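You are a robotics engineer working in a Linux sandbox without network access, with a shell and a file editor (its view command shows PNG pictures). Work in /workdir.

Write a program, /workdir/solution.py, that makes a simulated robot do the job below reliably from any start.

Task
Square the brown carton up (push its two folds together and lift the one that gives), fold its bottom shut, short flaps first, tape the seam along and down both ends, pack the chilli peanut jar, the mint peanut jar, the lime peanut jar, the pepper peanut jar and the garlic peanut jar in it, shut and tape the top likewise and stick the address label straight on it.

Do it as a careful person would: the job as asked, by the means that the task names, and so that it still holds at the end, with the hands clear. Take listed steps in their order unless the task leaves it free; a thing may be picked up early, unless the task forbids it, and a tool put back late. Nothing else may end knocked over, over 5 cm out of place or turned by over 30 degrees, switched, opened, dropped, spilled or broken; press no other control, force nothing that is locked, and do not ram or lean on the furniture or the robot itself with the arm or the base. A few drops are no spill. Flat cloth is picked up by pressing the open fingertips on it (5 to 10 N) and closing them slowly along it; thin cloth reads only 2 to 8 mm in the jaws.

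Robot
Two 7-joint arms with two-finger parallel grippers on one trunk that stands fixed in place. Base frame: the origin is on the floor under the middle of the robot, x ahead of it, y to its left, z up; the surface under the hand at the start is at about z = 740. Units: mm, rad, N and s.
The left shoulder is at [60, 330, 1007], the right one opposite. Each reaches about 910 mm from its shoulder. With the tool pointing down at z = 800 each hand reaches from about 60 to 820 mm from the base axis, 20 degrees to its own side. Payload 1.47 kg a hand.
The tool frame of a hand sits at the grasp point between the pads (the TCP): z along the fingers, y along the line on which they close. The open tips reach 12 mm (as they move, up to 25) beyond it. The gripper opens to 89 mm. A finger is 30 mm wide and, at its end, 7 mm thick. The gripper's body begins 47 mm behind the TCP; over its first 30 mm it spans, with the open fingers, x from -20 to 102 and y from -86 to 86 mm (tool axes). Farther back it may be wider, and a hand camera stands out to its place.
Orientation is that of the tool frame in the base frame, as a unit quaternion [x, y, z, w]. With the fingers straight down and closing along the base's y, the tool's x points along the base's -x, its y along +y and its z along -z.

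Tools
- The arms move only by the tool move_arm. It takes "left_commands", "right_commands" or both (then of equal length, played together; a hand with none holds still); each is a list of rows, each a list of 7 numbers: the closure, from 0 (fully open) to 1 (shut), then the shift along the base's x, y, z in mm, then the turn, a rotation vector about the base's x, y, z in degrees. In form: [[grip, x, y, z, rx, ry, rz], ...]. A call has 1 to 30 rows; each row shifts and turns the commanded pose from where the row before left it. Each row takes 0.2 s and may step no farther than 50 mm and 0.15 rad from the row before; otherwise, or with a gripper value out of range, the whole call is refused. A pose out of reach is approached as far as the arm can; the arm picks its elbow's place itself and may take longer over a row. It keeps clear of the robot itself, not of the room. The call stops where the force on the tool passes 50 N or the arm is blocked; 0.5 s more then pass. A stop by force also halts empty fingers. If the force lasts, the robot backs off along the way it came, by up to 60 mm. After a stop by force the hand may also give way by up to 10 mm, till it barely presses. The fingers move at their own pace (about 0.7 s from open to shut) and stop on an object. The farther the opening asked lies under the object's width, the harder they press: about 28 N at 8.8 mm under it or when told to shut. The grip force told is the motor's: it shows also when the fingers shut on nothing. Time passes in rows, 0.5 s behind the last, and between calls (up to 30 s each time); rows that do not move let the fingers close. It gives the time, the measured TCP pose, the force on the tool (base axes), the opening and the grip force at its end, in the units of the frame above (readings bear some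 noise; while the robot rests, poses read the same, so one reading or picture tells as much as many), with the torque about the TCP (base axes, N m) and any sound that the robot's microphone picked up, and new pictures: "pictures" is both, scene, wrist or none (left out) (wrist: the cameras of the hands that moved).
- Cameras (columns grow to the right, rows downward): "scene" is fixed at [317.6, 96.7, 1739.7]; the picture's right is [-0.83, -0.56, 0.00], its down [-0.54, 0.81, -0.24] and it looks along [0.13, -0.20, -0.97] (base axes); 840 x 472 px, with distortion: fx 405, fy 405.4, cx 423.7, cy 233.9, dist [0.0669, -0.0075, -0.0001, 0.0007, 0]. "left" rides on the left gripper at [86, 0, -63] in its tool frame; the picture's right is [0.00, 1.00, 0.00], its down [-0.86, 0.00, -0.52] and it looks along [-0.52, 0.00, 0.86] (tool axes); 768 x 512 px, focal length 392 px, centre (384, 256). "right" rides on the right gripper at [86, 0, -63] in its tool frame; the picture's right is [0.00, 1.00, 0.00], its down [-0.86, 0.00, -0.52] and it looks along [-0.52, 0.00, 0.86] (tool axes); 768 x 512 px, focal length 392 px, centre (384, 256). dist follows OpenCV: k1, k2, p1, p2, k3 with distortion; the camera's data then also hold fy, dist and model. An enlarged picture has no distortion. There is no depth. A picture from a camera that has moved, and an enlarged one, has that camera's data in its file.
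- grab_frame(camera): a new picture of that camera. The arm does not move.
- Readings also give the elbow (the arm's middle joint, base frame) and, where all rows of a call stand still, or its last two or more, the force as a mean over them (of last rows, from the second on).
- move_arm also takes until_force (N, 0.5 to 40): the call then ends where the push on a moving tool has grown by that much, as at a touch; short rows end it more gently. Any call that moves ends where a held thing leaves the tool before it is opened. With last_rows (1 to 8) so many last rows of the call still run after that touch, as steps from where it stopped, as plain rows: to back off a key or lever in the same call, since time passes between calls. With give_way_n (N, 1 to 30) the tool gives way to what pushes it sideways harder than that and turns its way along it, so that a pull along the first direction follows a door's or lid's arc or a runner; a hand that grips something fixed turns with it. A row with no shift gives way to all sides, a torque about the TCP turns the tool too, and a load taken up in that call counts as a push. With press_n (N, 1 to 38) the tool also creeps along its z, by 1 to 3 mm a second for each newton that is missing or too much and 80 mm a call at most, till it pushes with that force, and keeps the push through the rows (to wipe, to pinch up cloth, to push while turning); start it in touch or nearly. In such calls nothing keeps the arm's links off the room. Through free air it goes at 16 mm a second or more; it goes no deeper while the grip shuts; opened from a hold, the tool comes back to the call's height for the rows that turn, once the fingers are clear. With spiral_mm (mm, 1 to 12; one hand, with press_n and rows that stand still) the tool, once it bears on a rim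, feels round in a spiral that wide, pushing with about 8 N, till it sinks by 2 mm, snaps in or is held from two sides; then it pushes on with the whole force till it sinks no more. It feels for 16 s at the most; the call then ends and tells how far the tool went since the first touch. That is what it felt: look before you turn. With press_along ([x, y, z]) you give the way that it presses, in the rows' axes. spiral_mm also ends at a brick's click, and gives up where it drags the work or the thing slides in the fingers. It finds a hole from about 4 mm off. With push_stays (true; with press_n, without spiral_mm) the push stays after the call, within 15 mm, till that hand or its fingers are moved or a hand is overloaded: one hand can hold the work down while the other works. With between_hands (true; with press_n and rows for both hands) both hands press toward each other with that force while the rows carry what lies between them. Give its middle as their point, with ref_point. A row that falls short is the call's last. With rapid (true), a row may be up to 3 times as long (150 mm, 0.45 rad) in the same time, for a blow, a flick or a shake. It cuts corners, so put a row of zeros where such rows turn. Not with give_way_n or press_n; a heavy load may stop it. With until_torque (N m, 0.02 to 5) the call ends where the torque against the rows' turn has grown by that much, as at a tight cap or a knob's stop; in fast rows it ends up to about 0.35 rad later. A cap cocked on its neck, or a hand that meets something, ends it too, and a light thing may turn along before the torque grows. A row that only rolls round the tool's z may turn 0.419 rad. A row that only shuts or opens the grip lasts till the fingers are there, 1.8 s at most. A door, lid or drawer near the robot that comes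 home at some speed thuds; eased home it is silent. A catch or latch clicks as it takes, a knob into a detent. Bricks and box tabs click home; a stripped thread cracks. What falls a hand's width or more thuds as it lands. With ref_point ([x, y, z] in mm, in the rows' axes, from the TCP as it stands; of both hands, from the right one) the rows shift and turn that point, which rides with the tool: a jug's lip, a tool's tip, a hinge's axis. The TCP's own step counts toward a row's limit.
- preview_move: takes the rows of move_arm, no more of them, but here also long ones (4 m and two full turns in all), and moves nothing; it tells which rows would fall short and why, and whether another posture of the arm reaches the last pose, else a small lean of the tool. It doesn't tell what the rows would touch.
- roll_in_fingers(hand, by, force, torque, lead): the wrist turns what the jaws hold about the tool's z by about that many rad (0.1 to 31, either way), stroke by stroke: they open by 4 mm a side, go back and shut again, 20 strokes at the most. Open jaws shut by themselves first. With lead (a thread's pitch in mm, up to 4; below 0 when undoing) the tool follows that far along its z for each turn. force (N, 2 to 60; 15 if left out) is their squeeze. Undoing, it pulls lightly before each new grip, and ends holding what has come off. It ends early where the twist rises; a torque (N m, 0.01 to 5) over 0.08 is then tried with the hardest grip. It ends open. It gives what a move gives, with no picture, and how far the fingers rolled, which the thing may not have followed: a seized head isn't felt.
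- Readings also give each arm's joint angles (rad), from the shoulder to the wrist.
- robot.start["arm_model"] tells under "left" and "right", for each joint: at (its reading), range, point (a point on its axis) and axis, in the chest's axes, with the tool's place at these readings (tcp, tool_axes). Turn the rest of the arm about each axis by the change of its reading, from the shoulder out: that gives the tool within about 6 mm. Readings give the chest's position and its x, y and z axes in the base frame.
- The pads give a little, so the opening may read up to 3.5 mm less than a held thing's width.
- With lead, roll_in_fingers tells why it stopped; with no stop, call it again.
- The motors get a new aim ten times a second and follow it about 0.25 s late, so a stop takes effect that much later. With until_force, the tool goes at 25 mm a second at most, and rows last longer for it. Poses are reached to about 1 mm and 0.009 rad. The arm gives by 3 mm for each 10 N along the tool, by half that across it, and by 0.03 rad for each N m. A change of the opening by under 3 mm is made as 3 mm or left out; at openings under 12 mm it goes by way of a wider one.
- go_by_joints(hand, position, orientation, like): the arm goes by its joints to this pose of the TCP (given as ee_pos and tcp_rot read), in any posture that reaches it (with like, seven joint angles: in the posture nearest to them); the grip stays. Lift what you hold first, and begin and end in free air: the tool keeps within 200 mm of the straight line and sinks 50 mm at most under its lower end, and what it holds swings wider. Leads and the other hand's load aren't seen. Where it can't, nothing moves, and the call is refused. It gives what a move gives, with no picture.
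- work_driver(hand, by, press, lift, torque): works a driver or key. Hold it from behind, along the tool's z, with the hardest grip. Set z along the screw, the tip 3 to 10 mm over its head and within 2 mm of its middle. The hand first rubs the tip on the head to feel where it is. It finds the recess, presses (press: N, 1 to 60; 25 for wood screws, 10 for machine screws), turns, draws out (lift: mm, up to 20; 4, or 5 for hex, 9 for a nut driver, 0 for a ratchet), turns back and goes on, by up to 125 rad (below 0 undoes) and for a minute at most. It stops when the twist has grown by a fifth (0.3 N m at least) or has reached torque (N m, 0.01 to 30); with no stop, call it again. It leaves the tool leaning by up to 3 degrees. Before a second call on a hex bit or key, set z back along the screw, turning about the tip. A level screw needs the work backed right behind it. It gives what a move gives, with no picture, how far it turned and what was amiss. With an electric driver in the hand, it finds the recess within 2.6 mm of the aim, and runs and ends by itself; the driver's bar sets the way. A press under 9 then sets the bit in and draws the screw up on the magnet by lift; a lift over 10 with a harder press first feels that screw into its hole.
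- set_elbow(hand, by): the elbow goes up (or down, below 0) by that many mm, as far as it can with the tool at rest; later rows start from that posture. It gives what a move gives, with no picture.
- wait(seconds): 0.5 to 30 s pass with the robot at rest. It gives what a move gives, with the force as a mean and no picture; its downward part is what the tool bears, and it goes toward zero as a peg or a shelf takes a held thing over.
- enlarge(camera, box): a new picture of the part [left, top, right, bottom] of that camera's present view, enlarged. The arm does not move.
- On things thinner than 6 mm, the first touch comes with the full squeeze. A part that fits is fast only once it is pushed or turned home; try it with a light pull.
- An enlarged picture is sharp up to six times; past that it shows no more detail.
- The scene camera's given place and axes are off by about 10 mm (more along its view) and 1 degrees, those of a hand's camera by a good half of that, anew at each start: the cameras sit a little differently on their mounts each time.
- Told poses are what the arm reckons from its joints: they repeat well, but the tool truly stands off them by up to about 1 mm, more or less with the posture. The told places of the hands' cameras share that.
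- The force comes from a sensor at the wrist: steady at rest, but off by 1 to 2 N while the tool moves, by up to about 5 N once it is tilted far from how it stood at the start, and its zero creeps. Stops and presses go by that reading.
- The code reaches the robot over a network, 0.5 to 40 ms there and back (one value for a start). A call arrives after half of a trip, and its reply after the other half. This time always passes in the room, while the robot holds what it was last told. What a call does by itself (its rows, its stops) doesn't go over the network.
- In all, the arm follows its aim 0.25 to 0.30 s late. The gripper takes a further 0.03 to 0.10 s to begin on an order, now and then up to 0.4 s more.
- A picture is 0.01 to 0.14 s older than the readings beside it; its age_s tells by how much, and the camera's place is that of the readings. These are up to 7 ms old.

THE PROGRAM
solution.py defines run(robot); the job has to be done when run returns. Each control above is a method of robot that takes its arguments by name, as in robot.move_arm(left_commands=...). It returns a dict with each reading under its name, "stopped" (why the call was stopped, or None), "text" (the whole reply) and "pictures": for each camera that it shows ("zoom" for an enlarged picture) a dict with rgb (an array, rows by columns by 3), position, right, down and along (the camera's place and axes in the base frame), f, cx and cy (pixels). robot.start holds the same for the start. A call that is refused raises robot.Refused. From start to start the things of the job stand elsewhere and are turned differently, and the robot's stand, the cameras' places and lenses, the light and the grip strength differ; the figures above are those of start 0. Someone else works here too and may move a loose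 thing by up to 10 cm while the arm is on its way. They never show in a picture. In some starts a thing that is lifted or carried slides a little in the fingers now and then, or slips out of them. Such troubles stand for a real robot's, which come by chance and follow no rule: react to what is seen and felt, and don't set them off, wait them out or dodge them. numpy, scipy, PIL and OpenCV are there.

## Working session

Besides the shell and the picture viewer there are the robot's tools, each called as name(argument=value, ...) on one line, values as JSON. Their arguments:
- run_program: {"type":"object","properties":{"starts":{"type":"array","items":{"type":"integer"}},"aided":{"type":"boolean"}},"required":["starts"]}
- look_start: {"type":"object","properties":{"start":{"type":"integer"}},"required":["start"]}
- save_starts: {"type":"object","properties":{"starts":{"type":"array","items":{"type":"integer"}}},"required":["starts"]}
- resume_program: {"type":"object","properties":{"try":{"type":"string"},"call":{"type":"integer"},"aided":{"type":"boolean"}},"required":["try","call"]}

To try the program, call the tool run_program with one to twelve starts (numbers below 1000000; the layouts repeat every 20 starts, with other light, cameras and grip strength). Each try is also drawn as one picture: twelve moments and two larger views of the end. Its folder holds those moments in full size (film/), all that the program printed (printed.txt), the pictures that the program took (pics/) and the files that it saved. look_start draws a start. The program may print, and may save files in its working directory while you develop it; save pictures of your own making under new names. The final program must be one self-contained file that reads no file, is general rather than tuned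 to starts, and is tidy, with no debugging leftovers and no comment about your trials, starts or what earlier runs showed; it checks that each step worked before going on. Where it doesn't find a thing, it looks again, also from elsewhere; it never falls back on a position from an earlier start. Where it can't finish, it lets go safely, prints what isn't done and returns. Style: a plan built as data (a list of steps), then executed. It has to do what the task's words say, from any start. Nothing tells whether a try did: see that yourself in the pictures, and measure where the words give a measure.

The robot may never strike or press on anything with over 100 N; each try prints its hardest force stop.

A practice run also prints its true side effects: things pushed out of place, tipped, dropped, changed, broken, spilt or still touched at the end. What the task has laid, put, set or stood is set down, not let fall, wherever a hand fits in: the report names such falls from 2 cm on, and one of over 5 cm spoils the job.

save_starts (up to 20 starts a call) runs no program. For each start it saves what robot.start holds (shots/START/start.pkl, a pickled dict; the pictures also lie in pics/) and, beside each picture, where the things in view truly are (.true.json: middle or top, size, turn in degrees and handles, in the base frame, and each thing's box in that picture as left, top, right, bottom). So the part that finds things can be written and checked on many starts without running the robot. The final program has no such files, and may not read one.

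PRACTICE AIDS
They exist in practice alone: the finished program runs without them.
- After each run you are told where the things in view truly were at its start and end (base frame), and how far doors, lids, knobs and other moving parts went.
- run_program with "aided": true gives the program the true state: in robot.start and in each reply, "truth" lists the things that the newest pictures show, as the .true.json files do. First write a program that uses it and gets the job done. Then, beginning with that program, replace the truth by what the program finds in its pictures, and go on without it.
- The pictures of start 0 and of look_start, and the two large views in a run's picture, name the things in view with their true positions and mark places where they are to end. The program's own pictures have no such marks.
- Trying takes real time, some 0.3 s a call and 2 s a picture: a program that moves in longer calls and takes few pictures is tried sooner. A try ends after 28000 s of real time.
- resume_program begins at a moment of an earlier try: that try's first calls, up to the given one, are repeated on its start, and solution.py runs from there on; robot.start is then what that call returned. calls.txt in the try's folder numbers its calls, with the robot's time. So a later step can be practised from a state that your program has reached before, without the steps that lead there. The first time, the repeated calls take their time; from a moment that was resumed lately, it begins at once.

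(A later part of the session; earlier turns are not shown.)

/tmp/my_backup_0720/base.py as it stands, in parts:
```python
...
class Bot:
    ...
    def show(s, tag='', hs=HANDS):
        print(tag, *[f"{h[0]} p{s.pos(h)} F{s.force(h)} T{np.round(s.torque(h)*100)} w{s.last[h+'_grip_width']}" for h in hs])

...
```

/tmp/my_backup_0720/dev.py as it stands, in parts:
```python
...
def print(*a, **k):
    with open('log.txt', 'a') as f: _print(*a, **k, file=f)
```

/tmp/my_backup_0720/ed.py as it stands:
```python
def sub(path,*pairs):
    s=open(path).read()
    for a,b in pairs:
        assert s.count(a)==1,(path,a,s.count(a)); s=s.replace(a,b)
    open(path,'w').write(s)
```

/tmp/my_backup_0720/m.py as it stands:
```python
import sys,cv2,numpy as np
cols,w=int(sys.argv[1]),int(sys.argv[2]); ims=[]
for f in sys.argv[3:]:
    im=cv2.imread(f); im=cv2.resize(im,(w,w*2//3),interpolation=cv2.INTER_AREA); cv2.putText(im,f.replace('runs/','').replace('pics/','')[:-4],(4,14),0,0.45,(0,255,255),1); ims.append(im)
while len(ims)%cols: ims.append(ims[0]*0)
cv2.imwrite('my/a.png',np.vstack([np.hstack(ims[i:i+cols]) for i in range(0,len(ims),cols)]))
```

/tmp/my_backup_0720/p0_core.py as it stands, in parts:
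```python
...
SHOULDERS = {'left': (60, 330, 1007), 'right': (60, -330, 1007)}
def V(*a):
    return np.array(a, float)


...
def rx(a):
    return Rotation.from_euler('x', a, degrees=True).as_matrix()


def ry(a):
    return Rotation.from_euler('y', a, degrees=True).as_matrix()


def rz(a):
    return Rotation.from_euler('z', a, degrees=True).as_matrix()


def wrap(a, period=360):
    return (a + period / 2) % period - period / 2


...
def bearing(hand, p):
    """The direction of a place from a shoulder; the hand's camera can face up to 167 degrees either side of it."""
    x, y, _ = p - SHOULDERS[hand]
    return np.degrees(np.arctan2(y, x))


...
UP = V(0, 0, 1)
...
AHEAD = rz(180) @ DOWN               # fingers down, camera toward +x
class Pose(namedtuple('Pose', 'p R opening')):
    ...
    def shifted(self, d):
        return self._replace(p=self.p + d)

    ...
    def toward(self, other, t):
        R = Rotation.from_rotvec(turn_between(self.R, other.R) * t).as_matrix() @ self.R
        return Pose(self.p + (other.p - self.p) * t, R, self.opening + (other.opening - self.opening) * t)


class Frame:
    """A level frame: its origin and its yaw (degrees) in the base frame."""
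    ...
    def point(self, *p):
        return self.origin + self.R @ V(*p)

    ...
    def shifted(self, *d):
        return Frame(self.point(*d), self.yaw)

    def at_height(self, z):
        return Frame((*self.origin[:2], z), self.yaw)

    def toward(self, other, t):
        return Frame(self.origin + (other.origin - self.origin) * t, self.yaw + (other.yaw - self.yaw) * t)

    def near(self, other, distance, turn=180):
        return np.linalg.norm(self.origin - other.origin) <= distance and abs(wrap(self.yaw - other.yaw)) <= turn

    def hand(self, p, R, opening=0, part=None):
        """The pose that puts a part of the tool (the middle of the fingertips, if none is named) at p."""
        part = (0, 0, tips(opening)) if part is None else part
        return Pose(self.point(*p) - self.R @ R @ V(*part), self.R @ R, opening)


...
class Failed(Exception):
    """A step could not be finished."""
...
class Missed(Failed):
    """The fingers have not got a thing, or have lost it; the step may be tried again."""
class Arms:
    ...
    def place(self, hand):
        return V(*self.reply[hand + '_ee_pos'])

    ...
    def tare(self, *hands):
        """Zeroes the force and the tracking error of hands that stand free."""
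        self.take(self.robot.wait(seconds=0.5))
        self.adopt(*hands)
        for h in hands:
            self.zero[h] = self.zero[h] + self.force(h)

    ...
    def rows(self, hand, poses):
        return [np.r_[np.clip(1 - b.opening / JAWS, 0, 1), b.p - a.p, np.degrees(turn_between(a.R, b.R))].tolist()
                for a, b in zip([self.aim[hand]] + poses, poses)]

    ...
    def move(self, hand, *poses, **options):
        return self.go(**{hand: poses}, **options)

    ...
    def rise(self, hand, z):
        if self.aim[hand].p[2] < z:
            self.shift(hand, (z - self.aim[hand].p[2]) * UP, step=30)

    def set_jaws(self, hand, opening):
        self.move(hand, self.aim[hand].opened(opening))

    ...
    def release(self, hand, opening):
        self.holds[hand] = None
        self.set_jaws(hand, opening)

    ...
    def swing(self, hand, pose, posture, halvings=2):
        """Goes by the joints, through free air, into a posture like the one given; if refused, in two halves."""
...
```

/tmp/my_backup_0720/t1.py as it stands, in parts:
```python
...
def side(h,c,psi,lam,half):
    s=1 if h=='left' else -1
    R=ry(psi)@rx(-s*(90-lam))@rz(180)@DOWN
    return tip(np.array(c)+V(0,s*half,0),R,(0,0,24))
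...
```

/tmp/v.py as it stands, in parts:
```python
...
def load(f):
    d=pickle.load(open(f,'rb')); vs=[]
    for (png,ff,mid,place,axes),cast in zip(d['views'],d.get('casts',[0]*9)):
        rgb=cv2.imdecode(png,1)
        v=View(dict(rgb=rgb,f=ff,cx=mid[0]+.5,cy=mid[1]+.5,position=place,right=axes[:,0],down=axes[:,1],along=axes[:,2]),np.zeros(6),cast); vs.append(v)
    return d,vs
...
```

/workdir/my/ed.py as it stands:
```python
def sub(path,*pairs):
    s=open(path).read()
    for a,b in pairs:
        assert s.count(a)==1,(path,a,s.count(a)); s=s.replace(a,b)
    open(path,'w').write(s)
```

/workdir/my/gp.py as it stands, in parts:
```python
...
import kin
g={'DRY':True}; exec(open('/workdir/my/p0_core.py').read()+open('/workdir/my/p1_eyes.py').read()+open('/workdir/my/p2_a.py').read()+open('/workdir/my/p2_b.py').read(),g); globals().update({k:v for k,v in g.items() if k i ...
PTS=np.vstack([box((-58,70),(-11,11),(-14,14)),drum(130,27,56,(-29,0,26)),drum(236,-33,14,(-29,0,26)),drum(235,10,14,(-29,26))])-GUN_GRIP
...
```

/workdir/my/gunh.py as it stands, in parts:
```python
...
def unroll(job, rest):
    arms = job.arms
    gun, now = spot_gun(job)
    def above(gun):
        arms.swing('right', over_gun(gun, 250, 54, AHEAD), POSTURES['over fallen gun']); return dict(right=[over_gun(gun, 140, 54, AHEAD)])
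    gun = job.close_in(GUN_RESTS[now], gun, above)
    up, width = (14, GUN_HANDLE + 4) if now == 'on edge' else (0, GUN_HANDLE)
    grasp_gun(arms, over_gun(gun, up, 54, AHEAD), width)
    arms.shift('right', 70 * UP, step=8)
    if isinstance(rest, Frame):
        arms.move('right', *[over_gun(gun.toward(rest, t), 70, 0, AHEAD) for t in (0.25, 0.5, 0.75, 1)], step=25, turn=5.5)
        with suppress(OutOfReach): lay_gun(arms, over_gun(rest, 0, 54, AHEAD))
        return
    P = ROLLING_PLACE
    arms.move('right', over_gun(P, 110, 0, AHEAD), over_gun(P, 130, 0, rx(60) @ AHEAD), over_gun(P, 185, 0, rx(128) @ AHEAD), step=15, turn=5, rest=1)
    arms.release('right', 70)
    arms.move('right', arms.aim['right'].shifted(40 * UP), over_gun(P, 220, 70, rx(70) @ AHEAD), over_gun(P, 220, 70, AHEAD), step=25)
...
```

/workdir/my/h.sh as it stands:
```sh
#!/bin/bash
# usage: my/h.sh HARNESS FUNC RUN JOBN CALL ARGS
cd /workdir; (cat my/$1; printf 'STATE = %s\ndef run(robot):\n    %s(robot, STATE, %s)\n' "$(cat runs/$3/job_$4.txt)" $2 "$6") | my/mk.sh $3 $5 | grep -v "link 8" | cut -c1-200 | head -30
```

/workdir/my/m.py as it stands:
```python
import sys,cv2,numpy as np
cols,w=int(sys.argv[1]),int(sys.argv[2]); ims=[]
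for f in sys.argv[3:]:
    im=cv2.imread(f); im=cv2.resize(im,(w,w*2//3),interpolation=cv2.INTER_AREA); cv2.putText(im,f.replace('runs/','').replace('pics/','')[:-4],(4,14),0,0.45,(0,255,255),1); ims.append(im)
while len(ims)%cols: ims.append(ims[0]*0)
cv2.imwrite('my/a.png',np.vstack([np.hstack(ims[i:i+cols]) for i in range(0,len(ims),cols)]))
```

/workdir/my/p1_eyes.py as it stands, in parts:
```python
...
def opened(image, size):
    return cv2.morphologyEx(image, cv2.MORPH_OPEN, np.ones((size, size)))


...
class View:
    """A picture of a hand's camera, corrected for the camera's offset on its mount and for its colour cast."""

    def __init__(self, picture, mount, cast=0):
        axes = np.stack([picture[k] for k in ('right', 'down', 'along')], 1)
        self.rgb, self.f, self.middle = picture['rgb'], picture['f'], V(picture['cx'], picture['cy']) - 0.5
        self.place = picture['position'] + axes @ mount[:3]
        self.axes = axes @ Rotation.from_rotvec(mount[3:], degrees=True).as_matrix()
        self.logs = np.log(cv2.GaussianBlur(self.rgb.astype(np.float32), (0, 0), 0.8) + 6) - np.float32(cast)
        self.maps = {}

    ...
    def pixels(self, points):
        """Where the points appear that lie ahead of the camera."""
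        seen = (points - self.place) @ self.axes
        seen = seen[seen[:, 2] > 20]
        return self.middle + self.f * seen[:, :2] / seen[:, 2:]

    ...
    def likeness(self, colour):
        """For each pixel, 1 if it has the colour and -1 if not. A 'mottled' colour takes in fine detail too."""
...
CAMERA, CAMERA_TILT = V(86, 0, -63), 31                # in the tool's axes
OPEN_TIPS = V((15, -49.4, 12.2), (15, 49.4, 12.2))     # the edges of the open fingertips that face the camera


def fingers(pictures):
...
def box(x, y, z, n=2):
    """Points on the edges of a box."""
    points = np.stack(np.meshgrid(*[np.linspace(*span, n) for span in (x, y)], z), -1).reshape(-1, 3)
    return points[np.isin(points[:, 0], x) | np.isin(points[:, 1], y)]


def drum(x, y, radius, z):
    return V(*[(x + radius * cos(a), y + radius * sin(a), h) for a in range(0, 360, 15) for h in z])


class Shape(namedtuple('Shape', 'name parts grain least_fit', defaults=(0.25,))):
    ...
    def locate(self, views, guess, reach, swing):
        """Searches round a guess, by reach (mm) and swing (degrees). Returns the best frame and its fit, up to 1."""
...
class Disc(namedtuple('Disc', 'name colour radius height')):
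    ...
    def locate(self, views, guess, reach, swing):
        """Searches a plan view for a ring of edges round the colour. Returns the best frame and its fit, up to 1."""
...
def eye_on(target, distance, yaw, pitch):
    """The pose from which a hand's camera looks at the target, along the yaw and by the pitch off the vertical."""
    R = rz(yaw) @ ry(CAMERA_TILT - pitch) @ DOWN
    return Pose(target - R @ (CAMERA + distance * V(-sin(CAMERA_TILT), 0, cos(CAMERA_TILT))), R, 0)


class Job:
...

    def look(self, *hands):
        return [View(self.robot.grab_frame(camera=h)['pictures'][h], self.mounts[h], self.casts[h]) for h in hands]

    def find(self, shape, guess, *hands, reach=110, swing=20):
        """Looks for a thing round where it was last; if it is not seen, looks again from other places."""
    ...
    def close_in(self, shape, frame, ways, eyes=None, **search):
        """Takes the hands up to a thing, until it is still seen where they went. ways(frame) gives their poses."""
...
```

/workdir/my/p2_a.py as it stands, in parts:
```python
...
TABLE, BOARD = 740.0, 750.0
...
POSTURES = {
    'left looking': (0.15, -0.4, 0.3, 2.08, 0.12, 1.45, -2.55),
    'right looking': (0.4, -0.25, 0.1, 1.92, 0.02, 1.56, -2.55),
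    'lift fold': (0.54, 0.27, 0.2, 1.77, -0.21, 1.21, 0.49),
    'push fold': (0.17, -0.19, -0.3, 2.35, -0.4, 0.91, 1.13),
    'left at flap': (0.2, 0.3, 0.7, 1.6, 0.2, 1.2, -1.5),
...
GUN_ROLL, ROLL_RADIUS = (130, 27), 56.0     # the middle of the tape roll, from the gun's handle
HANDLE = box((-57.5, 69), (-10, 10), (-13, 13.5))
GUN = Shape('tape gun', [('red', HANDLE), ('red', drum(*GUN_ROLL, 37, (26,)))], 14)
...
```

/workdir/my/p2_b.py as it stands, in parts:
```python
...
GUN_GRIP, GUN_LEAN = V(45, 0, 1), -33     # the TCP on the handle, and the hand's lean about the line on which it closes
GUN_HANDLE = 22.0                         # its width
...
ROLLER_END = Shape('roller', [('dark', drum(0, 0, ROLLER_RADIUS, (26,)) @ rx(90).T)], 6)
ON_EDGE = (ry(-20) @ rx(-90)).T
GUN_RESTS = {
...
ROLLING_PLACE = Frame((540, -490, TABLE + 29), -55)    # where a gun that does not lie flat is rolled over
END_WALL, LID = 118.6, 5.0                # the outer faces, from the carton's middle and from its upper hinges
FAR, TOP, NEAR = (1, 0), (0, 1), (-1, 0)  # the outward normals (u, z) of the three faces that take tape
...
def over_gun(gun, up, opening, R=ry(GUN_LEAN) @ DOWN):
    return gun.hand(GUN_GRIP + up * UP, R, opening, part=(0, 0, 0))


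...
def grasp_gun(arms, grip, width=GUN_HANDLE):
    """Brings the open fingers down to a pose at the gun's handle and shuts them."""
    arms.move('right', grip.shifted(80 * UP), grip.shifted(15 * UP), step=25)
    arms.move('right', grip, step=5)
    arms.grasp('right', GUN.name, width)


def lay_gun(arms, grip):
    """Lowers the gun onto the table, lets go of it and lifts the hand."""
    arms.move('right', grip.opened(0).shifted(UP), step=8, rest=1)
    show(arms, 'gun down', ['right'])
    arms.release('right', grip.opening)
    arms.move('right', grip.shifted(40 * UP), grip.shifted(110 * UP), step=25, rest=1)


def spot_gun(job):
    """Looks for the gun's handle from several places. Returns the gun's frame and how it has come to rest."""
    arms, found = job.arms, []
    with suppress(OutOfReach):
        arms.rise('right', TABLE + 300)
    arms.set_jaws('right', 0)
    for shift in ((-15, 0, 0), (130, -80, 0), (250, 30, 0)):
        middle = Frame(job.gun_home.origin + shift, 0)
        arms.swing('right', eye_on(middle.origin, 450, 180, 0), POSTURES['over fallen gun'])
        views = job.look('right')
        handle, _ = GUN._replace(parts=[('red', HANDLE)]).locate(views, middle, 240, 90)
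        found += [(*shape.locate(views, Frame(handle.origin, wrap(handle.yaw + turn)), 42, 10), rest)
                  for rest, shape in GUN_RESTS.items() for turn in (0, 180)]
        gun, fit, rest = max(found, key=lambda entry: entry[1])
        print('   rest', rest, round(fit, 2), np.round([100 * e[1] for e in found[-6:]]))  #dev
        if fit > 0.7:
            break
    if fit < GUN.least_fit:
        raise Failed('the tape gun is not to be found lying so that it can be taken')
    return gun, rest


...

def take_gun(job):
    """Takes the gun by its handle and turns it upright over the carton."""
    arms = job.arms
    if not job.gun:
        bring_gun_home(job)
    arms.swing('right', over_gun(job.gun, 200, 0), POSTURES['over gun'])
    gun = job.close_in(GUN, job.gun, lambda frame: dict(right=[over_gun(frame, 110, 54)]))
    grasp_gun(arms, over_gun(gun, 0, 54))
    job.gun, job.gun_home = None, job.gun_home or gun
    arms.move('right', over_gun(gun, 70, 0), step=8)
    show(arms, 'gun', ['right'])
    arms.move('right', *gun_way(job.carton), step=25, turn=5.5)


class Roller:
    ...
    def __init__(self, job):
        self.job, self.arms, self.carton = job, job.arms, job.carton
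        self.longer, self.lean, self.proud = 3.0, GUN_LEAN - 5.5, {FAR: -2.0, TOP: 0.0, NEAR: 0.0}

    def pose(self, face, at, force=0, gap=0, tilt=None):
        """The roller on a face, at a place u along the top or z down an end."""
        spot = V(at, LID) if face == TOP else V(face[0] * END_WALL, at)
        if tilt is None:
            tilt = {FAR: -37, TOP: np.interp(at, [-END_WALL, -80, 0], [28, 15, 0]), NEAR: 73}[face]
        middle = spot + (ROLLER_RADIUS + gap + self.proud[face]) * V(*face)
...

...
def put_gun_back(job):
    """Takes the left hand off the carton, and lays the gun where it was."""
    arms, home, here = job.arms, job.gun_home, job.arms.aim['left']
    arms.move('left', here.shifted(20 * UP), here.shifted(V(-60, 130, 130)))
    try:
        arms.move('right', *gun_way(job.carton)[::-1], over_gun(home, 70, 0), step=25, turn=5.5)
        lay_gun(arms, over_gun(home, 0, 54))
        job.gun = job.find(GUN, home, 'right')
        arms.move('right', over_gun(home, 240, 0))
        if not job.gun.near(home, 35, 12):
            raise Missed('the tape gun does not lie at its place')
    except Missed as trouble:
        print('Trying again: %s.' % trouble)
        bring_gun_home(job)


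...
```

resume_program(try="098_start205", call=155, aided=true)

```text
start 205: the program ran to its end; ended at 501 s after 84 calls; force stops 0; side effects: carton back bottom is still touched; carton front bottom is still touched; picture: runs/100_start205/film.png
truly, at the start (base frame, mm): brown carton middle [506.0, -149.0, 742.0], turned -85.0 degrees; chilli peanut jar middle [363.0, 168.0, 788.0], turned -98.0 degrees; brown carton inside top [462.0, -153.0, 838.0], turned -85.0 degrees; mint peanut jar middle [411.0, 77.0, 788.0], turned -89.0 degrees; lime peanut jar middle [455.0, 171.0, 788.0], turned -80.0 degrees; pepper peanut jar middle [503.0, 80.0, 788.0], turned -98.0 degrees; garlic peanut jar middle [547.0, 173.0, 788.0], turned -89.0 degrees; address label middle [696.0, 90.0, 815.0], turned -98.0 degrees; jar board middle [456.0, 125.0, 745.0], turned -89.0 degrees; brown carton left bottom flap middle [410.0, -137.0, 749.0], turned to 0.0 degrees (shut 90.0, open 0.0); brown carton left wall middle [505.0, -129.0, 749.0], turned to 2.0 degrees (shut 90.0, open 0.0); brown carton front bottom flap middle [408.0, -158.0, 742.0], turned to 0.0 degrees (shut 90.0, open 0.0); brown carton left top flap middle [599.0, -121.0, 749.0], turned to 0.0 degrees (shut 90.0, open 0.0); brown carton front top flap middle [605.0, -141.0, 742.0], turned to 0.0 degrees (shut 90.0, open 0.0); brown carton back bottom flap middle [424.0, -347.0, 752.0], turned to 0.0 degrees (shut 90.0, open 0.0); brown carton back wall middle [522.0, -339.0, 752.0], turned to 178.0 degrees (shut 90.0, open 0.0)
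truly, at the end (base frame, mm): brown carton middle [581.0, -79.0, 886.0], turned 136.0 degrees; chilli peanut jar middle [363.0, 168.0, 788.0], turned -98.0 degrees; brown carton inside top [514.0, -148.0, 931.0], turned 136.0 degrees; mint peanut jar middle [411.0, 77.0, 788.0], turned -89.0 degrees; lime peanut jar middle [455.0, 171.0, 788.0], turned -80.0 degrees; pepper peanut jar middle [503.0, 80.0, 788.0], turned -98.0 degrees; garlic peanut jar middle [547.0, 173.0, 788.0], turned -89.0 degrees; address label middle [696.0, 90.0, 815.0], turned -98.0 degrees; brown carton right bottom flap middle [461.0, -100.0, 933.0], turned to 89.7 degrees (shut 90.0, open 0.0); brown carton back bottom flap middle [476.0, -179.0, 939.0], turned to 87.3 degrees (shut 90.0, open 0.0); brown carton front bottom flap middle [548.0, -113.0, 939.0], turned to 87.3 degrees (shut 90.0, open 0.0); brown carton right wall middle [427.0, -65.0, 886.0], turned to 88.0 degrees (shut 90.0, open 0.0); red tape gun middle [687.0, -656.0, 827.0], turned 77.0 degrees; brown carton back wall middle [442.0, -214.0, 886.0], turned to 92.0 degrees (shut 90.0, open 0.0); brown carton left bottom flap middle [562.0, -193.0, 933.0], turned to 89.7 degrees (shut 90.0, open 0.0); brown carton right top flap middle [428.0, -66.0, 792.0], turned to 1.0 degrees (shut 90.0, open 0.0)
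truly, parts that move: brown carton left bottom flap turns from 90 (shut) to 0 (open) degrees: 0 at the start, 0 to 89.7 on the way, 89.7 at the end; brown carton left wall turns from 90 (shut) to 0 (open) degrees: 2 at the start, 2 to 88 on the way, 88 at the end; brown carton front bottom flap turns from 90 (shut) to 0 (open) degrees: 0 at the start, 0 to 87.5 on the way, 87.3 at the end; brown carton left top flap turns from 90 (shut) to 0 (open) degrees: 0 at the start, 0 to 0 on the way, 0 at the end; brown carton front top flap turns from 90 (shut) to 0 (open) degrees: 0 at the start, 0 to 0 on the way, 0 at the end; brown carton back bottom flap turns from 90 (shut) to 0 (open) degrees: 0 at the start, 0 to 87.5 on the way, 87.3 at the end; brown carton back wall turns from 90 (shut) to 0 (open) degrees: 178 at the start, 92 to 178 on the way, 92 at the end; brown carton right bottom flap turns from 90 (shut) to 0 (open) degrees: 89.7 at the start, 89.7 to 89.7 on the way, 89.7 at the end
```

```bash
cd /workdir && grep -vE "see tape gun.* 0\.[0-4]s" runs/100_start205/log.txt | cut -c1-200; ls runs/100_start205/pics | grep png | tr '\n' ' '
```

```text
TEST ['u'] 0
[3] see tape gun [ 369.3 -552.6  769. ] 5.1 fit 0.97 moved 13  2.7s
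   rest flat 0.87 [ 87. -99.   9. -98. -86. -83.]
[7] see tape gun [ 370.9 -552.3  769. ] 5.1 fit 0.96 moved 2 err [ 0.8 -1.4  0. ] 0.1 0.7s
  TRUE 16 False {'centre': [599.0, -585.0, 888.0], 'yaw': -47.0, 'tilt': 121, 'foot_top_z': [731.0, 1045.0], 'handles': [[564.0, -528.0, 955.0]]}
[20] see tape gun [ 633.6 -425.   769. ] 84.0 fit 0.98 moved 304 err [ -27.9  121.2 -186. ] 131.0 2.7s
   rest flat 0.93 [-98.  93. -99.  37.   0. -85.]
[24] see tape gun [ 634.8 -413.   769. ] -97.4 fit 0.96 moved 1 err [ 1.3 -2.1  0. ] 0.6 0.8s
[30] gun down r p[ 416.5 -546.4  771.1] F[-0.3 -0.  -1.1] w22.1
[36] see tape gun [ 370.9 -551.7  769. ] 5.0 fit 0.97 moved 14 err [-0.2 -1.7  0. ] -0.0 2.6s
   rest flat 0.87 [ 87. -99.  10. -98. -85. -80.]
  TRUE 37 False {'centre': [463.0, -525.0, 769.0], 'yaw': 5.0, 'tilt': 0, 'foot_top_z': [740.0, 798.0], 'handles': [[371.0, -550.0, 769.0]]}
TEST ['u'] 37
[40] see tape gun [ 369.5 -551.4  769. ] 4.9 fit 0.97 moved 13 err [-1.6 -1.2  0. ] -0.1 2.7s
   rest flat 0.86 [ 86. -99.   9. -98. -85. -81.]
[44] see tape gun [ 372.  -551.1  769. ] 5.1 fit 0.96 moved 1 err [ 1.  -1.2  0. ] 0.1 0.8s
  TRUE 53 False {'centre': [601.0, -591.0, 885.0], 'yaw': -47.0, 'tilt': 123, 'foot_top_z': [731.0, 1038.0], 'handles': [[564.0, -530.0, 948.0]]}
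[57] see tape gun [ 184.4 -320.3  769. ] 79.2 fit -0.92 moved 288 err [-412.2 -134.6 -179. ] 126.2 2.7s
   rest upside down -0.92 [-94. -97. -94. -95. -92. -92.]
[59] see tape gun [ 733.8 -713.7  769. ] -102.4 fit 0.94 moved 247 err [ 250.2   -1.1 -179. ] -55.4 2.8s
   rest on edge 0.47 [-96. -55. -97.  47. -86.   0.]
[61] see tape gun [ 687.1 -747.2  769. ] 58.9 fit 0.94 moved 236 err [ 242.8  -58.1 -179. ] 105.9 2.8s
   rest on edge 0.91 [ 37.  27.  91. -92. -86. -86.]
[65] see tape gun [ 715.2 -757.8  769. ] 96.0 fit 0.68 moved 41 err [ -31.3  -74.6 -139. ] 33.0 1.0s
[69] see tape gun [ 739.3 -757.3  769. ] 105.8 fit 0.56 moved 24 err [ -20.   -95.8 -139. ] 42.8 1.0s
[73] see tape gun [ 761.1 -733.1  769. ] 119.0 fit 0.09 moved 33 err [  11.5 -104.2 -139. ] 56.0 0.9s
[75] see tape gun [ 730.1 -753.7  769. ] 102.4 fit 0.56 moved 10 err [ -20.9  -85.9 -139. ] 39.4 0.8s
[79] see tape gun [ 744.6 -749.3  769. ] 109.4 fit 0.22 moved 15 err [ -10.5  -96.9 -139. ] 46.4 0.9s
[81] see tape gun [ 724.5 -754.4  769. ] 100.1 fit 0.58 moved 6 err [ -24.1  -81.4 -139. ] 37.1 0.9s
   [82 move_arm] right hand out of reach, approached as far as the arm can: row 6 (row 6: the arm is stretched; short by 8.0 mm and 0.0 rad)
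FAILED a pose is out of reach
  TRUE 84 True {'centre': [687.0, -656.0, 827.0], 'yaw': 77.0, 'tilt': 90, 'foot_top_z': [671.0, 983.0], 'handles': [[676.0, -704.0, 908.0]]}
191_scene.png 194_right.png 198_right.png 208_scene.png 212_right.png 216_right.png 229_right.png 230_scene.png 233_right.png 237_right.png 247_scene.png 251_right.png 253_right.png 255_right.png 259_right.png 264_right.png 268_right.png 270_right.png 274_right.png 276_right.png 278_right.png 279_scene.png 
```

```bash
cd /workdir && python3 my/m.py 3 500 runs/100_start205/pics/{247_scene,253_right,255_right,259_right,278_right,279_scene}.png
```

```text
(no output)
```

View /workdir/my/a.png

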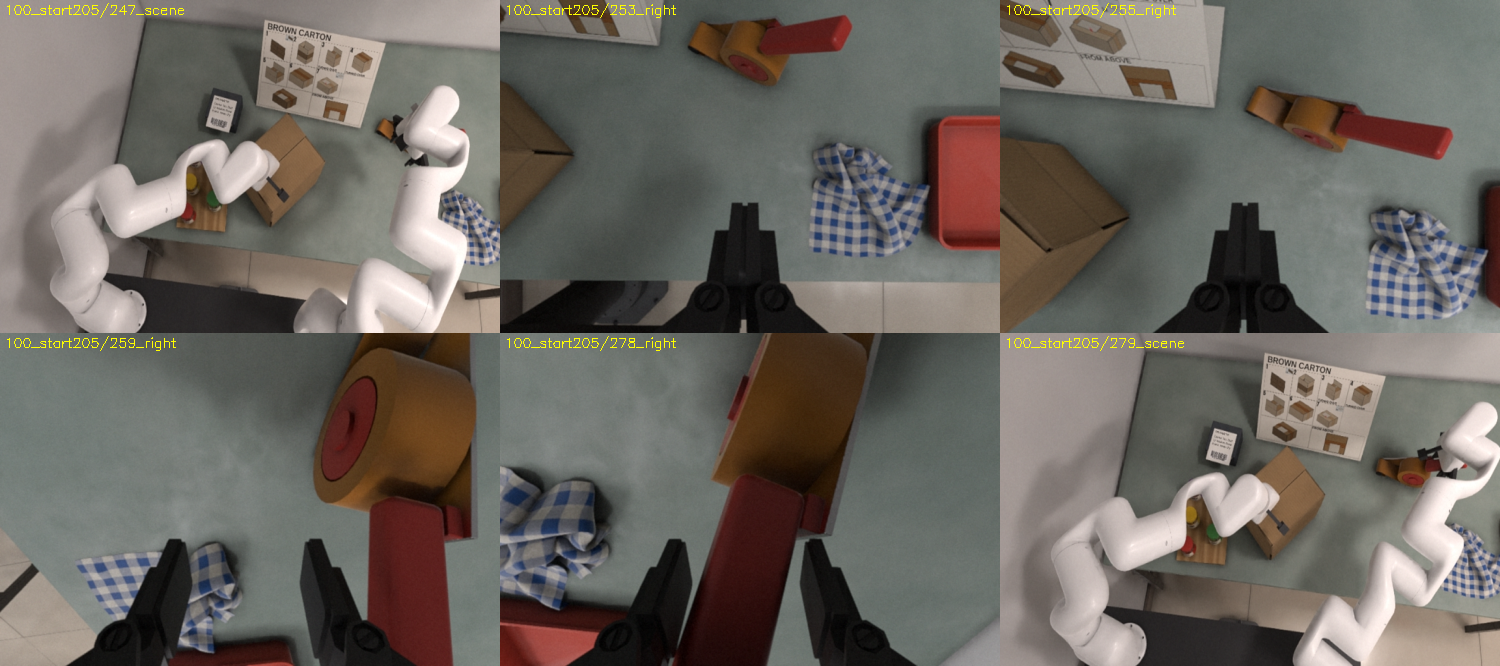

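```bash
cd /workdir && python3 - <<'EOF'
exec(open('/workdir/my/ed.py').read())
s=open('my/p2_b.py').read()
a=s.index('ON_EDGE = '); b=s.index('END_WALL, LID =')
s=s[:a]+s[b:]
a=s.index('def spot_gun(job):'); b=s.index('def take_gun(')
s=s[:a]+'''# A way in which the gun can come to rest: its look, how far the grip on its handle is shifted, the handle's width
# there, and how far the hand nods to roll it onto its next side.
Rest = namedtuple('Rest', 'shape shift width nod')


def on_its_roll(pitch, up):
    """The gun as it stands on its tape roll, with its head down by the pitch and its handle so much higher."""
    def placed(points):
        return points @ (ry(pitch) @ rx(-90)).T + up * UP

    shape = GUN._replace(parts=[('red', placed(HANDLE)), ('brown', placed(drum(*GUN_ROLL, 54, (-23, 23))))])
    return Rest(shape, placed(V(36, 0, 0)) - GUN_GRIP, GUN_HANDLE + 4, 7)


FLAT = Rest(GUN, V(0, 0, 0), GUN_HANDLE, 0)
GUN_BACK = GUN._replace(parts=[('red', np.minimum(HANDLE, 55)), ('brown', box((112, 148), (-78, -68), (24,)))])
RESTS = [FLAT, on_its_roll(-20, 0), on_its_roll(46, 139), FLAT._replace(shape=GUN_BACK, nod=-20)]
ROLLING_PLACE = Frame((540, -490, TABLE + 29), -55)


def spot_gun(job):
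    """Looks for the gun's handle from several places. Returns the gun's frame and how it has come to rest."""
    arms, found = job.arms, []
    with suppress(OutOfReach):
        arms.rise('right', TABLE + 300)
    arms.set_jaws('right', 0)
    for shift in ((-15, 0, 0), (130, -80, 0), (250, 30, 0)):
        middle = Frame(job.gun_home.origin + shift, 0)
        arms.swing('right', eye_on(middle.origin, 450, 180, 0), POSTURES['over fallen gun'])
        views = job.look('right')
        for rest in RESTS:
            handle, _ = GUN._replace(parts=rest.shape.parts[:1]).locate(views, middle, 240, 90)
            found += [(*rest.shape.locate(views, Frame(handle.origin, wrap(handle.yaw + turn)), 42, 30), rest)
                      for turn in (0, 180)]
        gun, fit, rest = max(found, key=lambda entry: entry[1])
        print('   rest', [r is rest for r in RESTS].index(True), round(fit, 2), np.round([100 * e[1] for e in found[-8:]]))  #dev
        if fit > 0.7 and rest is FLAT:
            break
    if fit < GUN.least_fit:
        raise Failed('the tape gun is not to be found lying so that it can be taken')
    return gun, rest


def roll_gun(arms, nod):
    """Rolls the gun sideways, sets it down and lets it tip onto its next side."""
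    R = ry(nod) @ rx(72) @ AHEAD
    arms.move('right', over_gun(ROLLING_PLACE, 100, 0, R), over_gun(ROLLING_PLACE, 70, 0, R), step=15, turn=5, rest=1)
    arms.tare('right')
    arms.shift('right', -60 * UP, step=3, until_force=2.5)
    show(arms, 'rolled', ['right'])
    arms.release('right', 36)
    arms.shift('right', -50 * arms.aim['right'].R[:, 2], step=5)
    arms.move('right', arms.aim['right'].shifted(120 * UP), over_gun(ROLLING_PLACE, 220, 36, AHEAD), step=25)


def bring_gun_home(job):
    """Finds the gun that has slipped in the fingers or out of them, turns it roll up and lays it at its place."""
    arms, home = job.arms, job.gun_home

    def facing(gun):
        towards = bearing('right', gun.origin)
        return towards + np.clip(wrap(gun.yaw - towards), -165, 165)

    def grip(gun, up):
        return over_gun(gun.shifted(*rest.shift), up, 54, rz(facing(gun) - gun.yaw) @ AHEAD)

    def within_reach(pose):
        beyond = np.hypot(*(pose.p - SHOULDERS['right'])[:2]) - 620
        return pose.shifted(rz(bearing('right', pose.p)) @ V(-max(beyond, 0), 0, 0))

    def above(gun):
        posture = POSTURES['over fallen gun'] + V(0, 0, 0, 0, 0, 0, np.radians(bearing('right', gun.origin) - facing(gun)))
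        arms.swing('right', within_reach(grip(gun, 270 - rest.shift[2])), posture)
        return dict(right=[within_reach(grip(gun, 140))])

    for _ in range(8):
        gun, rest = spot_gun(job)
        if rest is FLAT and gun.near(home, 20, 6):
            job.gun = gun
            return
        with suppress(Missed, Unseen):
            gun = job.close_in(rest.shape, gun, above)
            grasp_gun(arms, grip(gun, 0), rest.width)
            arms.shift('right', 70 * UP, step=8)
            start, end = Frame(gun.point(*rest.shift), facing(gun)), home if rest is FLAT else ROLLING_PLACE
            way = [start.toward(end.at_height(start.origin[2]), t) for t in (0.25, 0.5, 0.75, 1)]
            arms.move('right', *[over_gun(frame, 70, 0, AHEAD) for frame in way], step=25, turn=5.5)
            if rest is FLAT:
                lay_gun(arms, grip(home, 0))
            else:
                roll_gun(arms, rest.nod)
    raise Failed('the tape gun cannot be laid at its place')


'''+s[b:]
open('my/p2_b.py','w').write(s)
EOF
cat /tmp/v2.py | head -40
```

```text
exec(open('/tmp/v.py').read().split("if __name")[0])
rows=[]
for f in sys.argv[2:]:
    d,vs=load(f); v=vs[-1]; L=v.likeness(sys.argv[1]); im=v.rgb[...,::-1].copy()
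    for key,col in (('found',(0,0,255)),('true',(0,255,0))):
        if not d[key]: continue
        fr=Frame(*d[key])
        for _,pts in d['shape'][1]:
            px=v.pixels(fr.origin+pts@fr.R.T)
            if len(px)>2: cv2.polylines(im,[cv2.convexHull(px.astype(np.float32)).astype(np.int32)],True,col,2)
    rows.append(cv2.resize(np.vstack([im,cv2.cvtColor(((L+1)*127).astype(np.uint8),cv2.COLOR_GRAY2BGR)]),None,fx=.6,fy=.6,interpolation=cv2.INTER_AREA))
cv2.imwrite('/workdir/my/a.png',np.hstack(rows))
```

```bash
cd /workdir && python3 - <<'EOF'
exec(open('/workdir/my/ed.py').read())
s=open('my/p2_b.py').read()
a=s.index('def spot_gun(job):'); b=s.index('def roll_gun(')
s=s[:a]+'''def sightings(rest, views, middle):
    """Searches widely for the gun's handle alone, then for the whole gun with its head at either end of that."""
    handle, _ = GUN._replace(parts=rest.shape.parts[:1]).locate(views, middle, 300, 90)
    return [(*rest.shape.locate(views, Frame(handle.origin, wrap(handle.yaw + turn)), 42, 30), rest)
            for turn in (0, 180)]


def spot_gun(job):
    """Looks for the gun from several places. Returns its frame and how it has come to rest."""
    arms, middle, views = job.arms, Frame(job.gun_home.origin + (150, 0, 0), 0), []
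    with suppress(OutOfReach):
        arms.rise('right', TABLE + 300)
    arms.set_jaws('right', 0)
    for x, y in ((100, 30), (-20, -80), (-165, 0)):
        arms.swing('right', eye_on(middle.point(x, y, 0), 450, 180, 0), POSTURES['over fallen gun'])
        views += job.look('right')
    gun, fit, rest = max((seen for rest in RESTS for seen in sightings(rest, views, middle)), key=lambda seen: seen[1])
    print('   rest', [r is rest for r in RESTS].index(True), round(fit, 2))  #dev
    if fit < GUN.least_fit:
        raise Failed('the tape gun is not to be found lying so that it can be taken')
    return gun, rest


'''+s[b:]
open('my/p2_b.py','w').write(s)
sub('my/p2_b.py',("""        if rest is FLAT and gun.near(home, 20, 6):
            job.gun = gun
            return
""",""),("""            if rest is FLAT:
                lay_gun(arms, grip(home, 0))
            else:
                roll_gun(arms, rest.nod)
""","""            if rest is FLAT:
                return lay_gun(job, grip(home, 0))
            roll_gun(arms, rest.nod)
"""),
('''def lay_gun(arms, grip):
    """Lowers the gun onto the table, lets go of it and lifts the hand."""
''','''def lay_gun(job, grip):
    """Lowers the gun onto the table, lets go of it and looks that it lies at its place."""
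    arms = job.arms
'''),
("""    arms.move('right', grip.shifted(40 * UP), grip.shifted(110 * UP), step=25, rest=1)
""","""    arms.move('right', grip.shifted(40 * UP), grip.shifted(120 * UP), step=25, rest=1)
    gun = job.find(GUN, job.gun_home, 'right')
    arms.move('right', grip.opened(0).shifted(240 * UP))
    if not gun.near(job.gun_home, 35, 12):
        raise Missed('the tape gun does not lie at its place')
    job.gun = gun
"""),
("""        lay_gun(arms, over_gun(home, 0, 54))
        job.gun = job.find(GUN, home, 'right')
        arms.move('right', over_gun(home, 240, 0))
        if not job.gun.near(home, 35, 12):
            raise Missed('the tape gun does not lie at its place')
    except Missed as trouble:""","""        lay_gun(job, over_gun(home, 0, 54))
    except (Missed, Unseen) as trouble:"""),
("""        posture = POSTURES['over fallen gun'] + V(0, 0, 0, 0, 0, 0, np.radians(bearing('right', gun.origin) - facing(gun)))
        arms.swing('right', within_reach(grip(gun, 270 - rest.shift[2])), posture)
""","""        roll = V(0, 0, 0, 0, 0, 0, np.radians(bearing('right', gun.origin) - facing(gun)))
        arms.swing('right', within_reach(grip(gun, 270 - rest.shift[2])), POSTURES['over fallen gun'] + roll)
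"""))
EOF
cat /tmp/v.py | head -20; cat > /tmp/sg.py <<'EOF'
exec(open('/tmp/v.py').read().split("if __name")[0])
exec(open('/workdir/my/p2_b.py').read())
import time
for fs in eval(sys.argv[1]):
    views=[load('/workdir/runs/'+f)[1][0] for f in fs]; t=time.time()
    for k,rest in enumerate(RESTS):
        for g,fit,_ in sightings(rest,views,Frame((520,-551,769),0)): print(k,np.round(g.origin),round(g.yaw),round(fit,2),end=' | ')
    print(time.time()-t)
EOF
python3 /tmp/sg.py "[['100_start205/see_0%d_tape.pkl'%n for n in (57,59,61)],['099_start205/see_0%d_tape.pkl'%n for n in (24,26)],['098_start205/see_023_tape.pkl','096_start205/see_022_tape.pkl','097_start205/see_021_tape.pkl']]"
```

```text
import sys,pickle,cv2,numpy as np
sys.path.insert(0,'/workdir')
src=open('/workdir/my/p0_core.py').read()+open('/workdir/my/p1_eyes.py').read()+open('/workdir/my/p2_a.py').read()
exec(src)
def load(f):
    d=pickle.load(open(f,'rb')); vs=[]
    for (png,ff,mid,place,axes),cast in zip(d['views'],d.get('casts',[0]*9)):
        rgb=cv2.imdecode(png,1)
        v=View(dict(rgb=rgb,f=ff,cx=mid[0]+.5,cy=mid[1]+.5,position=place,right=axes[:,0],down=axes[:,1],along=axes[:,2]),np.zeros(6),cast); vs.append(v)
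    return d,vs
if __name__=='__main__':
    rows=[]
    for f in sys.argv[2:]:
        d,vs=load(f); v=vs[-1]; L=v.likeness(sys.argv[1]); print(d['casts'][0])
        rows.append(np.hstack([v.rgb[...,::-1],cv2.cvtColor(((L+1)*127).astype(np.uint8),cv2.COLOR_GRAY2BGR)]))
        fr=Frame(*d['found'])
        for p in ((0,0,13),(-40,0,13),(130+25,27,26),(130-25,27,26),(130,27+47,26),(130,27-47,26)):
            c,r=v.pixels(fr.point(*p)[None])[0].astype(int)
            if 0<=c<768 and 0<=r<512: l=v.logs[r-2:r+3,c-2:c+3].mean((0,1)); print(p,v.rgb[r,c],'r %.2f b %.2f'%(l[0]-l[1],l[2]-l[1]))
    cv2.imwrite('/workdir/my/a.png',np.vstack(rows))
0 [ 748. -750.  769.] 100 -0.53 | 0 [ 718. -698.  769.] -122 -0.19 | 1 [ 699. -722.  769.] 86 0.16 | 1 [ 711. -702.  769.] -116 -0.95 | 2 [ 662. -697.  769.] 66 0.61 | 2 [ 665. -694.  769.] -84 -0.93 | 3 [ 710. -702.  769.] 74 -0.86 | 3 [ 709. -704.  769.] -106 -0.95 | 46.420040130615234
0 [ 615. -680.  769.] 25 0.84 | 0 [ 625. -675.  769.] -154 -0.99 | 1 [ 615. -680.  769.] 31 0.01 | 1 [ 623. -675.  769.] -161 -0.99 | 2 [ 455. -868.  769.] -42 -0.75 | 2 [ 512. -859.  769.] 194 -0.87 | 3 [ 614. -680.  769.] 26 -0.85 | 3 [ 612. -681.  769.] -154 -0.92 | 28.560099601745605
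0 [ 471. -527.  769.] 24 -1.0 | 0 [ 543. -534.  769.] -176 -0.58 | 1 [ 472. -477.  769.] -28 -0.42 | 1 [ 479. -538.  769.] -169 -0.88 | 2 [ 431. -839.  769.] -43 -0.85 | 2 [ 463. -839.  769.] 230 -0.85 | 3 [ 502. -493.  769.] -84 -0.95 | 3 [ 502. -491.  769.] 92 -0.95 | 38.82447099685669
```

```bash
cd /workdir && cat > /tmp/sg2.py <<'EOF'
exec(open('/tmp/v.py').read().split("if __name")[0])
exec(open('/workdir/my/p2_b.py').read())
views=[load('/workdir/runs/100_start205/see_0%d_tape.pkl'%n)[1][0] for n in (59,61,65,69,81)]
for pitch in (36,41,46,51,56):
  for up in (125,139,150):
    r=on_its_roll(pitch,up); g,fit=r.shape.locate(views,Frame((676,-704,769),77),0.1,0.1); print(pitch,up,np.round(g.origin),round(g.yaw,1),round(fit,2))
r=on_its_roll(46,139); fr=Frame((676,-704,769),77); rows=[]
for v in views[:3]:
    im=v.rgb[...,::-1].copy()
    for c,pts in r.shape.parts:
        px=v.pixels(fr.origin+pts@fr.R.T); cv2.polylines(im,[cv2.convexHull(px.astype(np.float32)).astype(np.int32)],True,(0,255,0),2)
    L=np.stack([v.likeness('brown')*0-1,v.likeness('brown'),v.likeness('red')],2)
    rows.append(cv2.resize(np.vstack([im,((L+1)*127).astype(np.uint8)]),None,fx=.6,fy=.6))
cv2.imwrite('/workdir/my/a.png',np.hstack(rows))
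EOF
python3 /tmp/sg2.py
```

```text
36 125 [ 673. -707.  769.] 77.3 0.52
36 139 [ 662. -698.  769.] 74.2 0.42
36 150 [ 658. -706.  769.] 74.4 0.36
41 125 [ 668. -704.  769.] 69.2 0.57
41 139 [ 662. -696.  769.] 70.0 0.5
41 150 [ 657. -703.  769.] 69.9 0.42
46 125 [ 668. -695.  769.] 65.6 0.56
46 139 [ 662. -696.  769.] 66.0 0.55
46 150 [ 658. -698.  769.] 66.5 0.45
51 125 [ 668. -691.  769.] 61.5 0.52
51 139 [ 663. -691.  769.] 62.1 0.53
51 150 [ 656. -686.  769.] 60.5 0.49
56 125 [ 668. -681.  769.] 55.8 0.46
56 139 [ 662. -683.  769.] 54.0 0.45
56 150 [ 656. -680.  769.] 51.6 0.39
```

View /workdir/my/a.png

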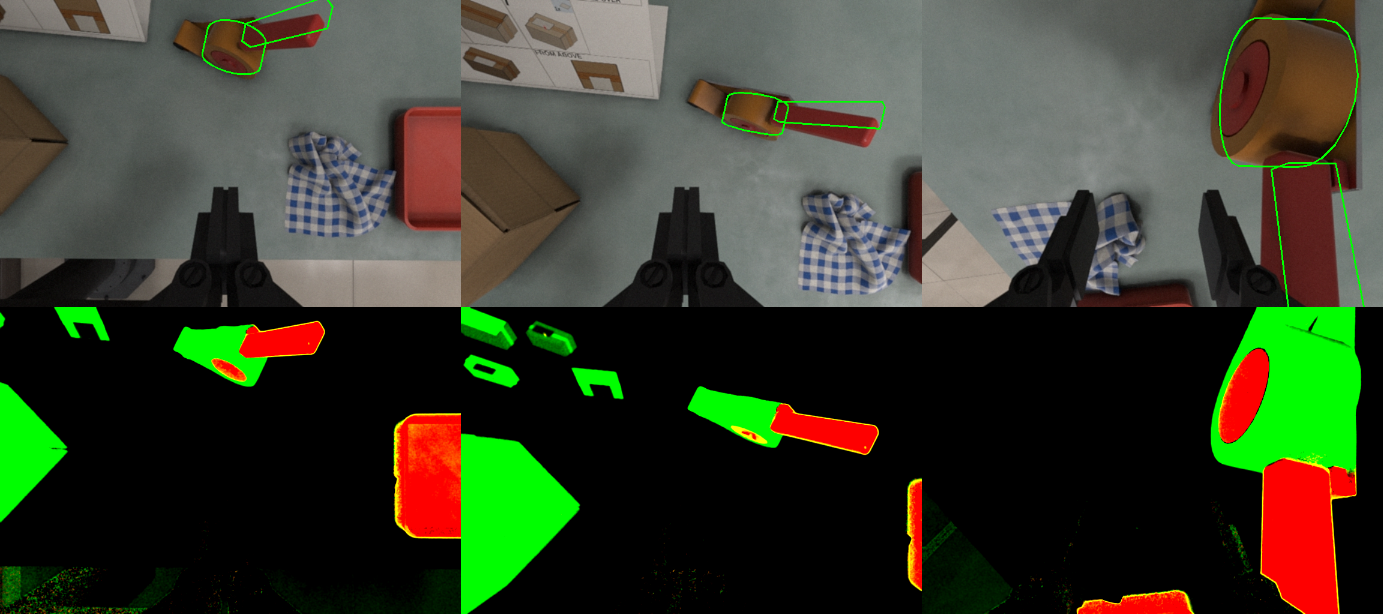

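```bash
cd /workdir && python3 - <<'EOF'
exec(open('/workdir/my/ed.py').read())
s=open('my/p2_b.py').read()
a=s.index('def sightings(rest'); b=s.index('def roll_gun(')
s=s[:a]+'''def spot_gun(job):
    """Looks from several places for the gun's handle, then for the rest of it. Returns its frame and its rest."""
    arms, views, found = job.arms, [], []
    places = [Frame(job.gun_home.origin + (x, 0, 0), 0) for x in (320, 190, 60)]
    with suppress(OutOfReach):
        arms.rise('right', TABLE + 300)
    arms.set_jaws('right', 0)
    for place in places:
        arms.swing('right', eye_on(place.point(-110, 0, 0), 470, 180, -8), POSTURES['over fallen gun'])
        views += job.look('right', rows=ABOVE_FINGERS)
    for rest, (view, place) in product(RESTS, zip(views, places)):
        handle, _ = GUN._replace(parts=rest.shape.parts[:1]).locate([view], place, 240, 90)
        found += [(*rest.shape.locate(views, Frame(handle.origin, wrap(handle.yaw + turn)), 42, 30), rest)
                  for turn in (0, 180)]
    gun, fit, rest = max(found, key=lambda entry: entry[1])
    print('   rest', [r is rest for r in RESTS].index(True), gun.origin, round(gun.yaw), np.round([100 * e[1] for e in found]).reshape(4, -1).max(1))  #dev
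    if fit < GUN.least_fit:
        raise Failed('the tape gun is not to be found lying so that it can be taken')
    return gun, rest


'''+s[b:]
open('my/p2_b.py','w').write(s)
sub('my/p1_eyes.py',("""    def look(self, *hands):
        return [View(self.robot.grab_frame(camera=h)['pictures'][h], self.mounts[h], self.casts[h]) for h in hands]
""","""    def look(self, *hands, rows=None):
        pictures = {h: self.robot.grab_frame(camera=h)['pictures'][h] for h in hands}
        return [View(picture, self.mounts[h], self.casts[h], rows) for h, picture in pictures.items()]
"""),("def __init__(self, picture, mount, cast=0):","def __init__(self, picture, mount, cast=0, rows=None):"),
("self.rgb, self.f, self.middle = picture['rgb'], picture","self.rgb, self.f, self.middle = picture['rgb'][:rows], picture"),
("""# the edges of the open fingertips that face the camera
""","""# the edges of the open fingertips that face the camera
ABOVE_FINGERS = 300                                    # so many rows of a picture show no finger
"""))
EOF
my/h.sh gunh.py guntests 093_start205 94 94 "[[], ['u'], [34], [38], [42], [46]]"; sed -n '205,210p' runs/100_start205/calls.txt
```

```text
205 450.9 s move_arm
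206 452.0 s move_arm
207 456.4 s move_arm
208 456.4 s grab_frame
209 457.4 s move_arm
210 458.8 s move_armTraceback (most recent call last):
  File "/workdir/my/fake.py", line 68, in <module>
    f=Fake(next(s for s in (state(sys.argv[1],int(sys.argv[2])-k) for k in range(5)) if 'left_joint angles' in s)); g['FAKE']=f; g['run'](f); pickle.dump(f.rec,open('/tmp/dry/rows.pkl','wb')); print(*[l for l in open('log.txt') if l.startswith(('FAIL',))],sep='',end=''); print('dry ok',f.n,'calls',round(f.t),'s',{h:np.round(f.q[h],2) for h in H})
                                                                                                                                 ~~~~~~~~^^^
  File "<string>", line 1904, in run
  File "<string>", line 1897, in guntests
  File "<string>", line 1867, in unroll
NameError: name 'GUN_RESTS' is not defined
```

```bash
cd /workdir && python3 - <<'EOF'
exec(open('/workdir/my/ed.py').read())
sub('my/gunh.py',("    gun, now = spot_gun(job)\n","    gun, now = job.gun, 'flat'\n"),("GUN_RESTS[now]","GUN"))
sub('my/p2_b.py',("on_its_roll(46, 139)","on_its_roll(49, 137)"))
EOF
my/h.sh gunh.py guntests 093_start205 94 94 "[[], [34], [38], [42], [30], [36], [40]]"
```

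```text
call 43: right stretched 0.69 row 4 [ 736. -551.  850.]
call 46: right stretched 0.72 row 8 [ 736. -551.  840.]
call 74: right stretched 0.69 row 4 [ 736. -551.  850.]
call 77: right stretched 0.72 row 8 [ 736. -551.  840.]
call 105: right stretched 0.69 row 4 [ 736. -551.  850.]
call 108: right stretched 0.72 row 8 [ 736. -551.  840.]
call 136: right stretched 0.69 row 4 [ 736. -551.  850.]
call 139: right stretched 0.72 row 8 [ 736. -551.  840.]
call 167: right stretched 0.69 row 4 [ 736. -551.  850.]
call 170: right stretched 0.72 row 8 [ 736. -551.  840.]
call 198: right stretched 0.69 row 4 [ 736. -551.  850.]
call 201: right stretched 0.72 row 8 [ 736. -551.  840.]
dry ok 207 calls 327 s {'left': array([ 0.3,  0.2,  0.6,  1.9, -0.2,  0.8, -1.3]), 'right': array([-0.4, -0.2, -0.2,  2.1, -0. ,  1.2, -0.6])}
```

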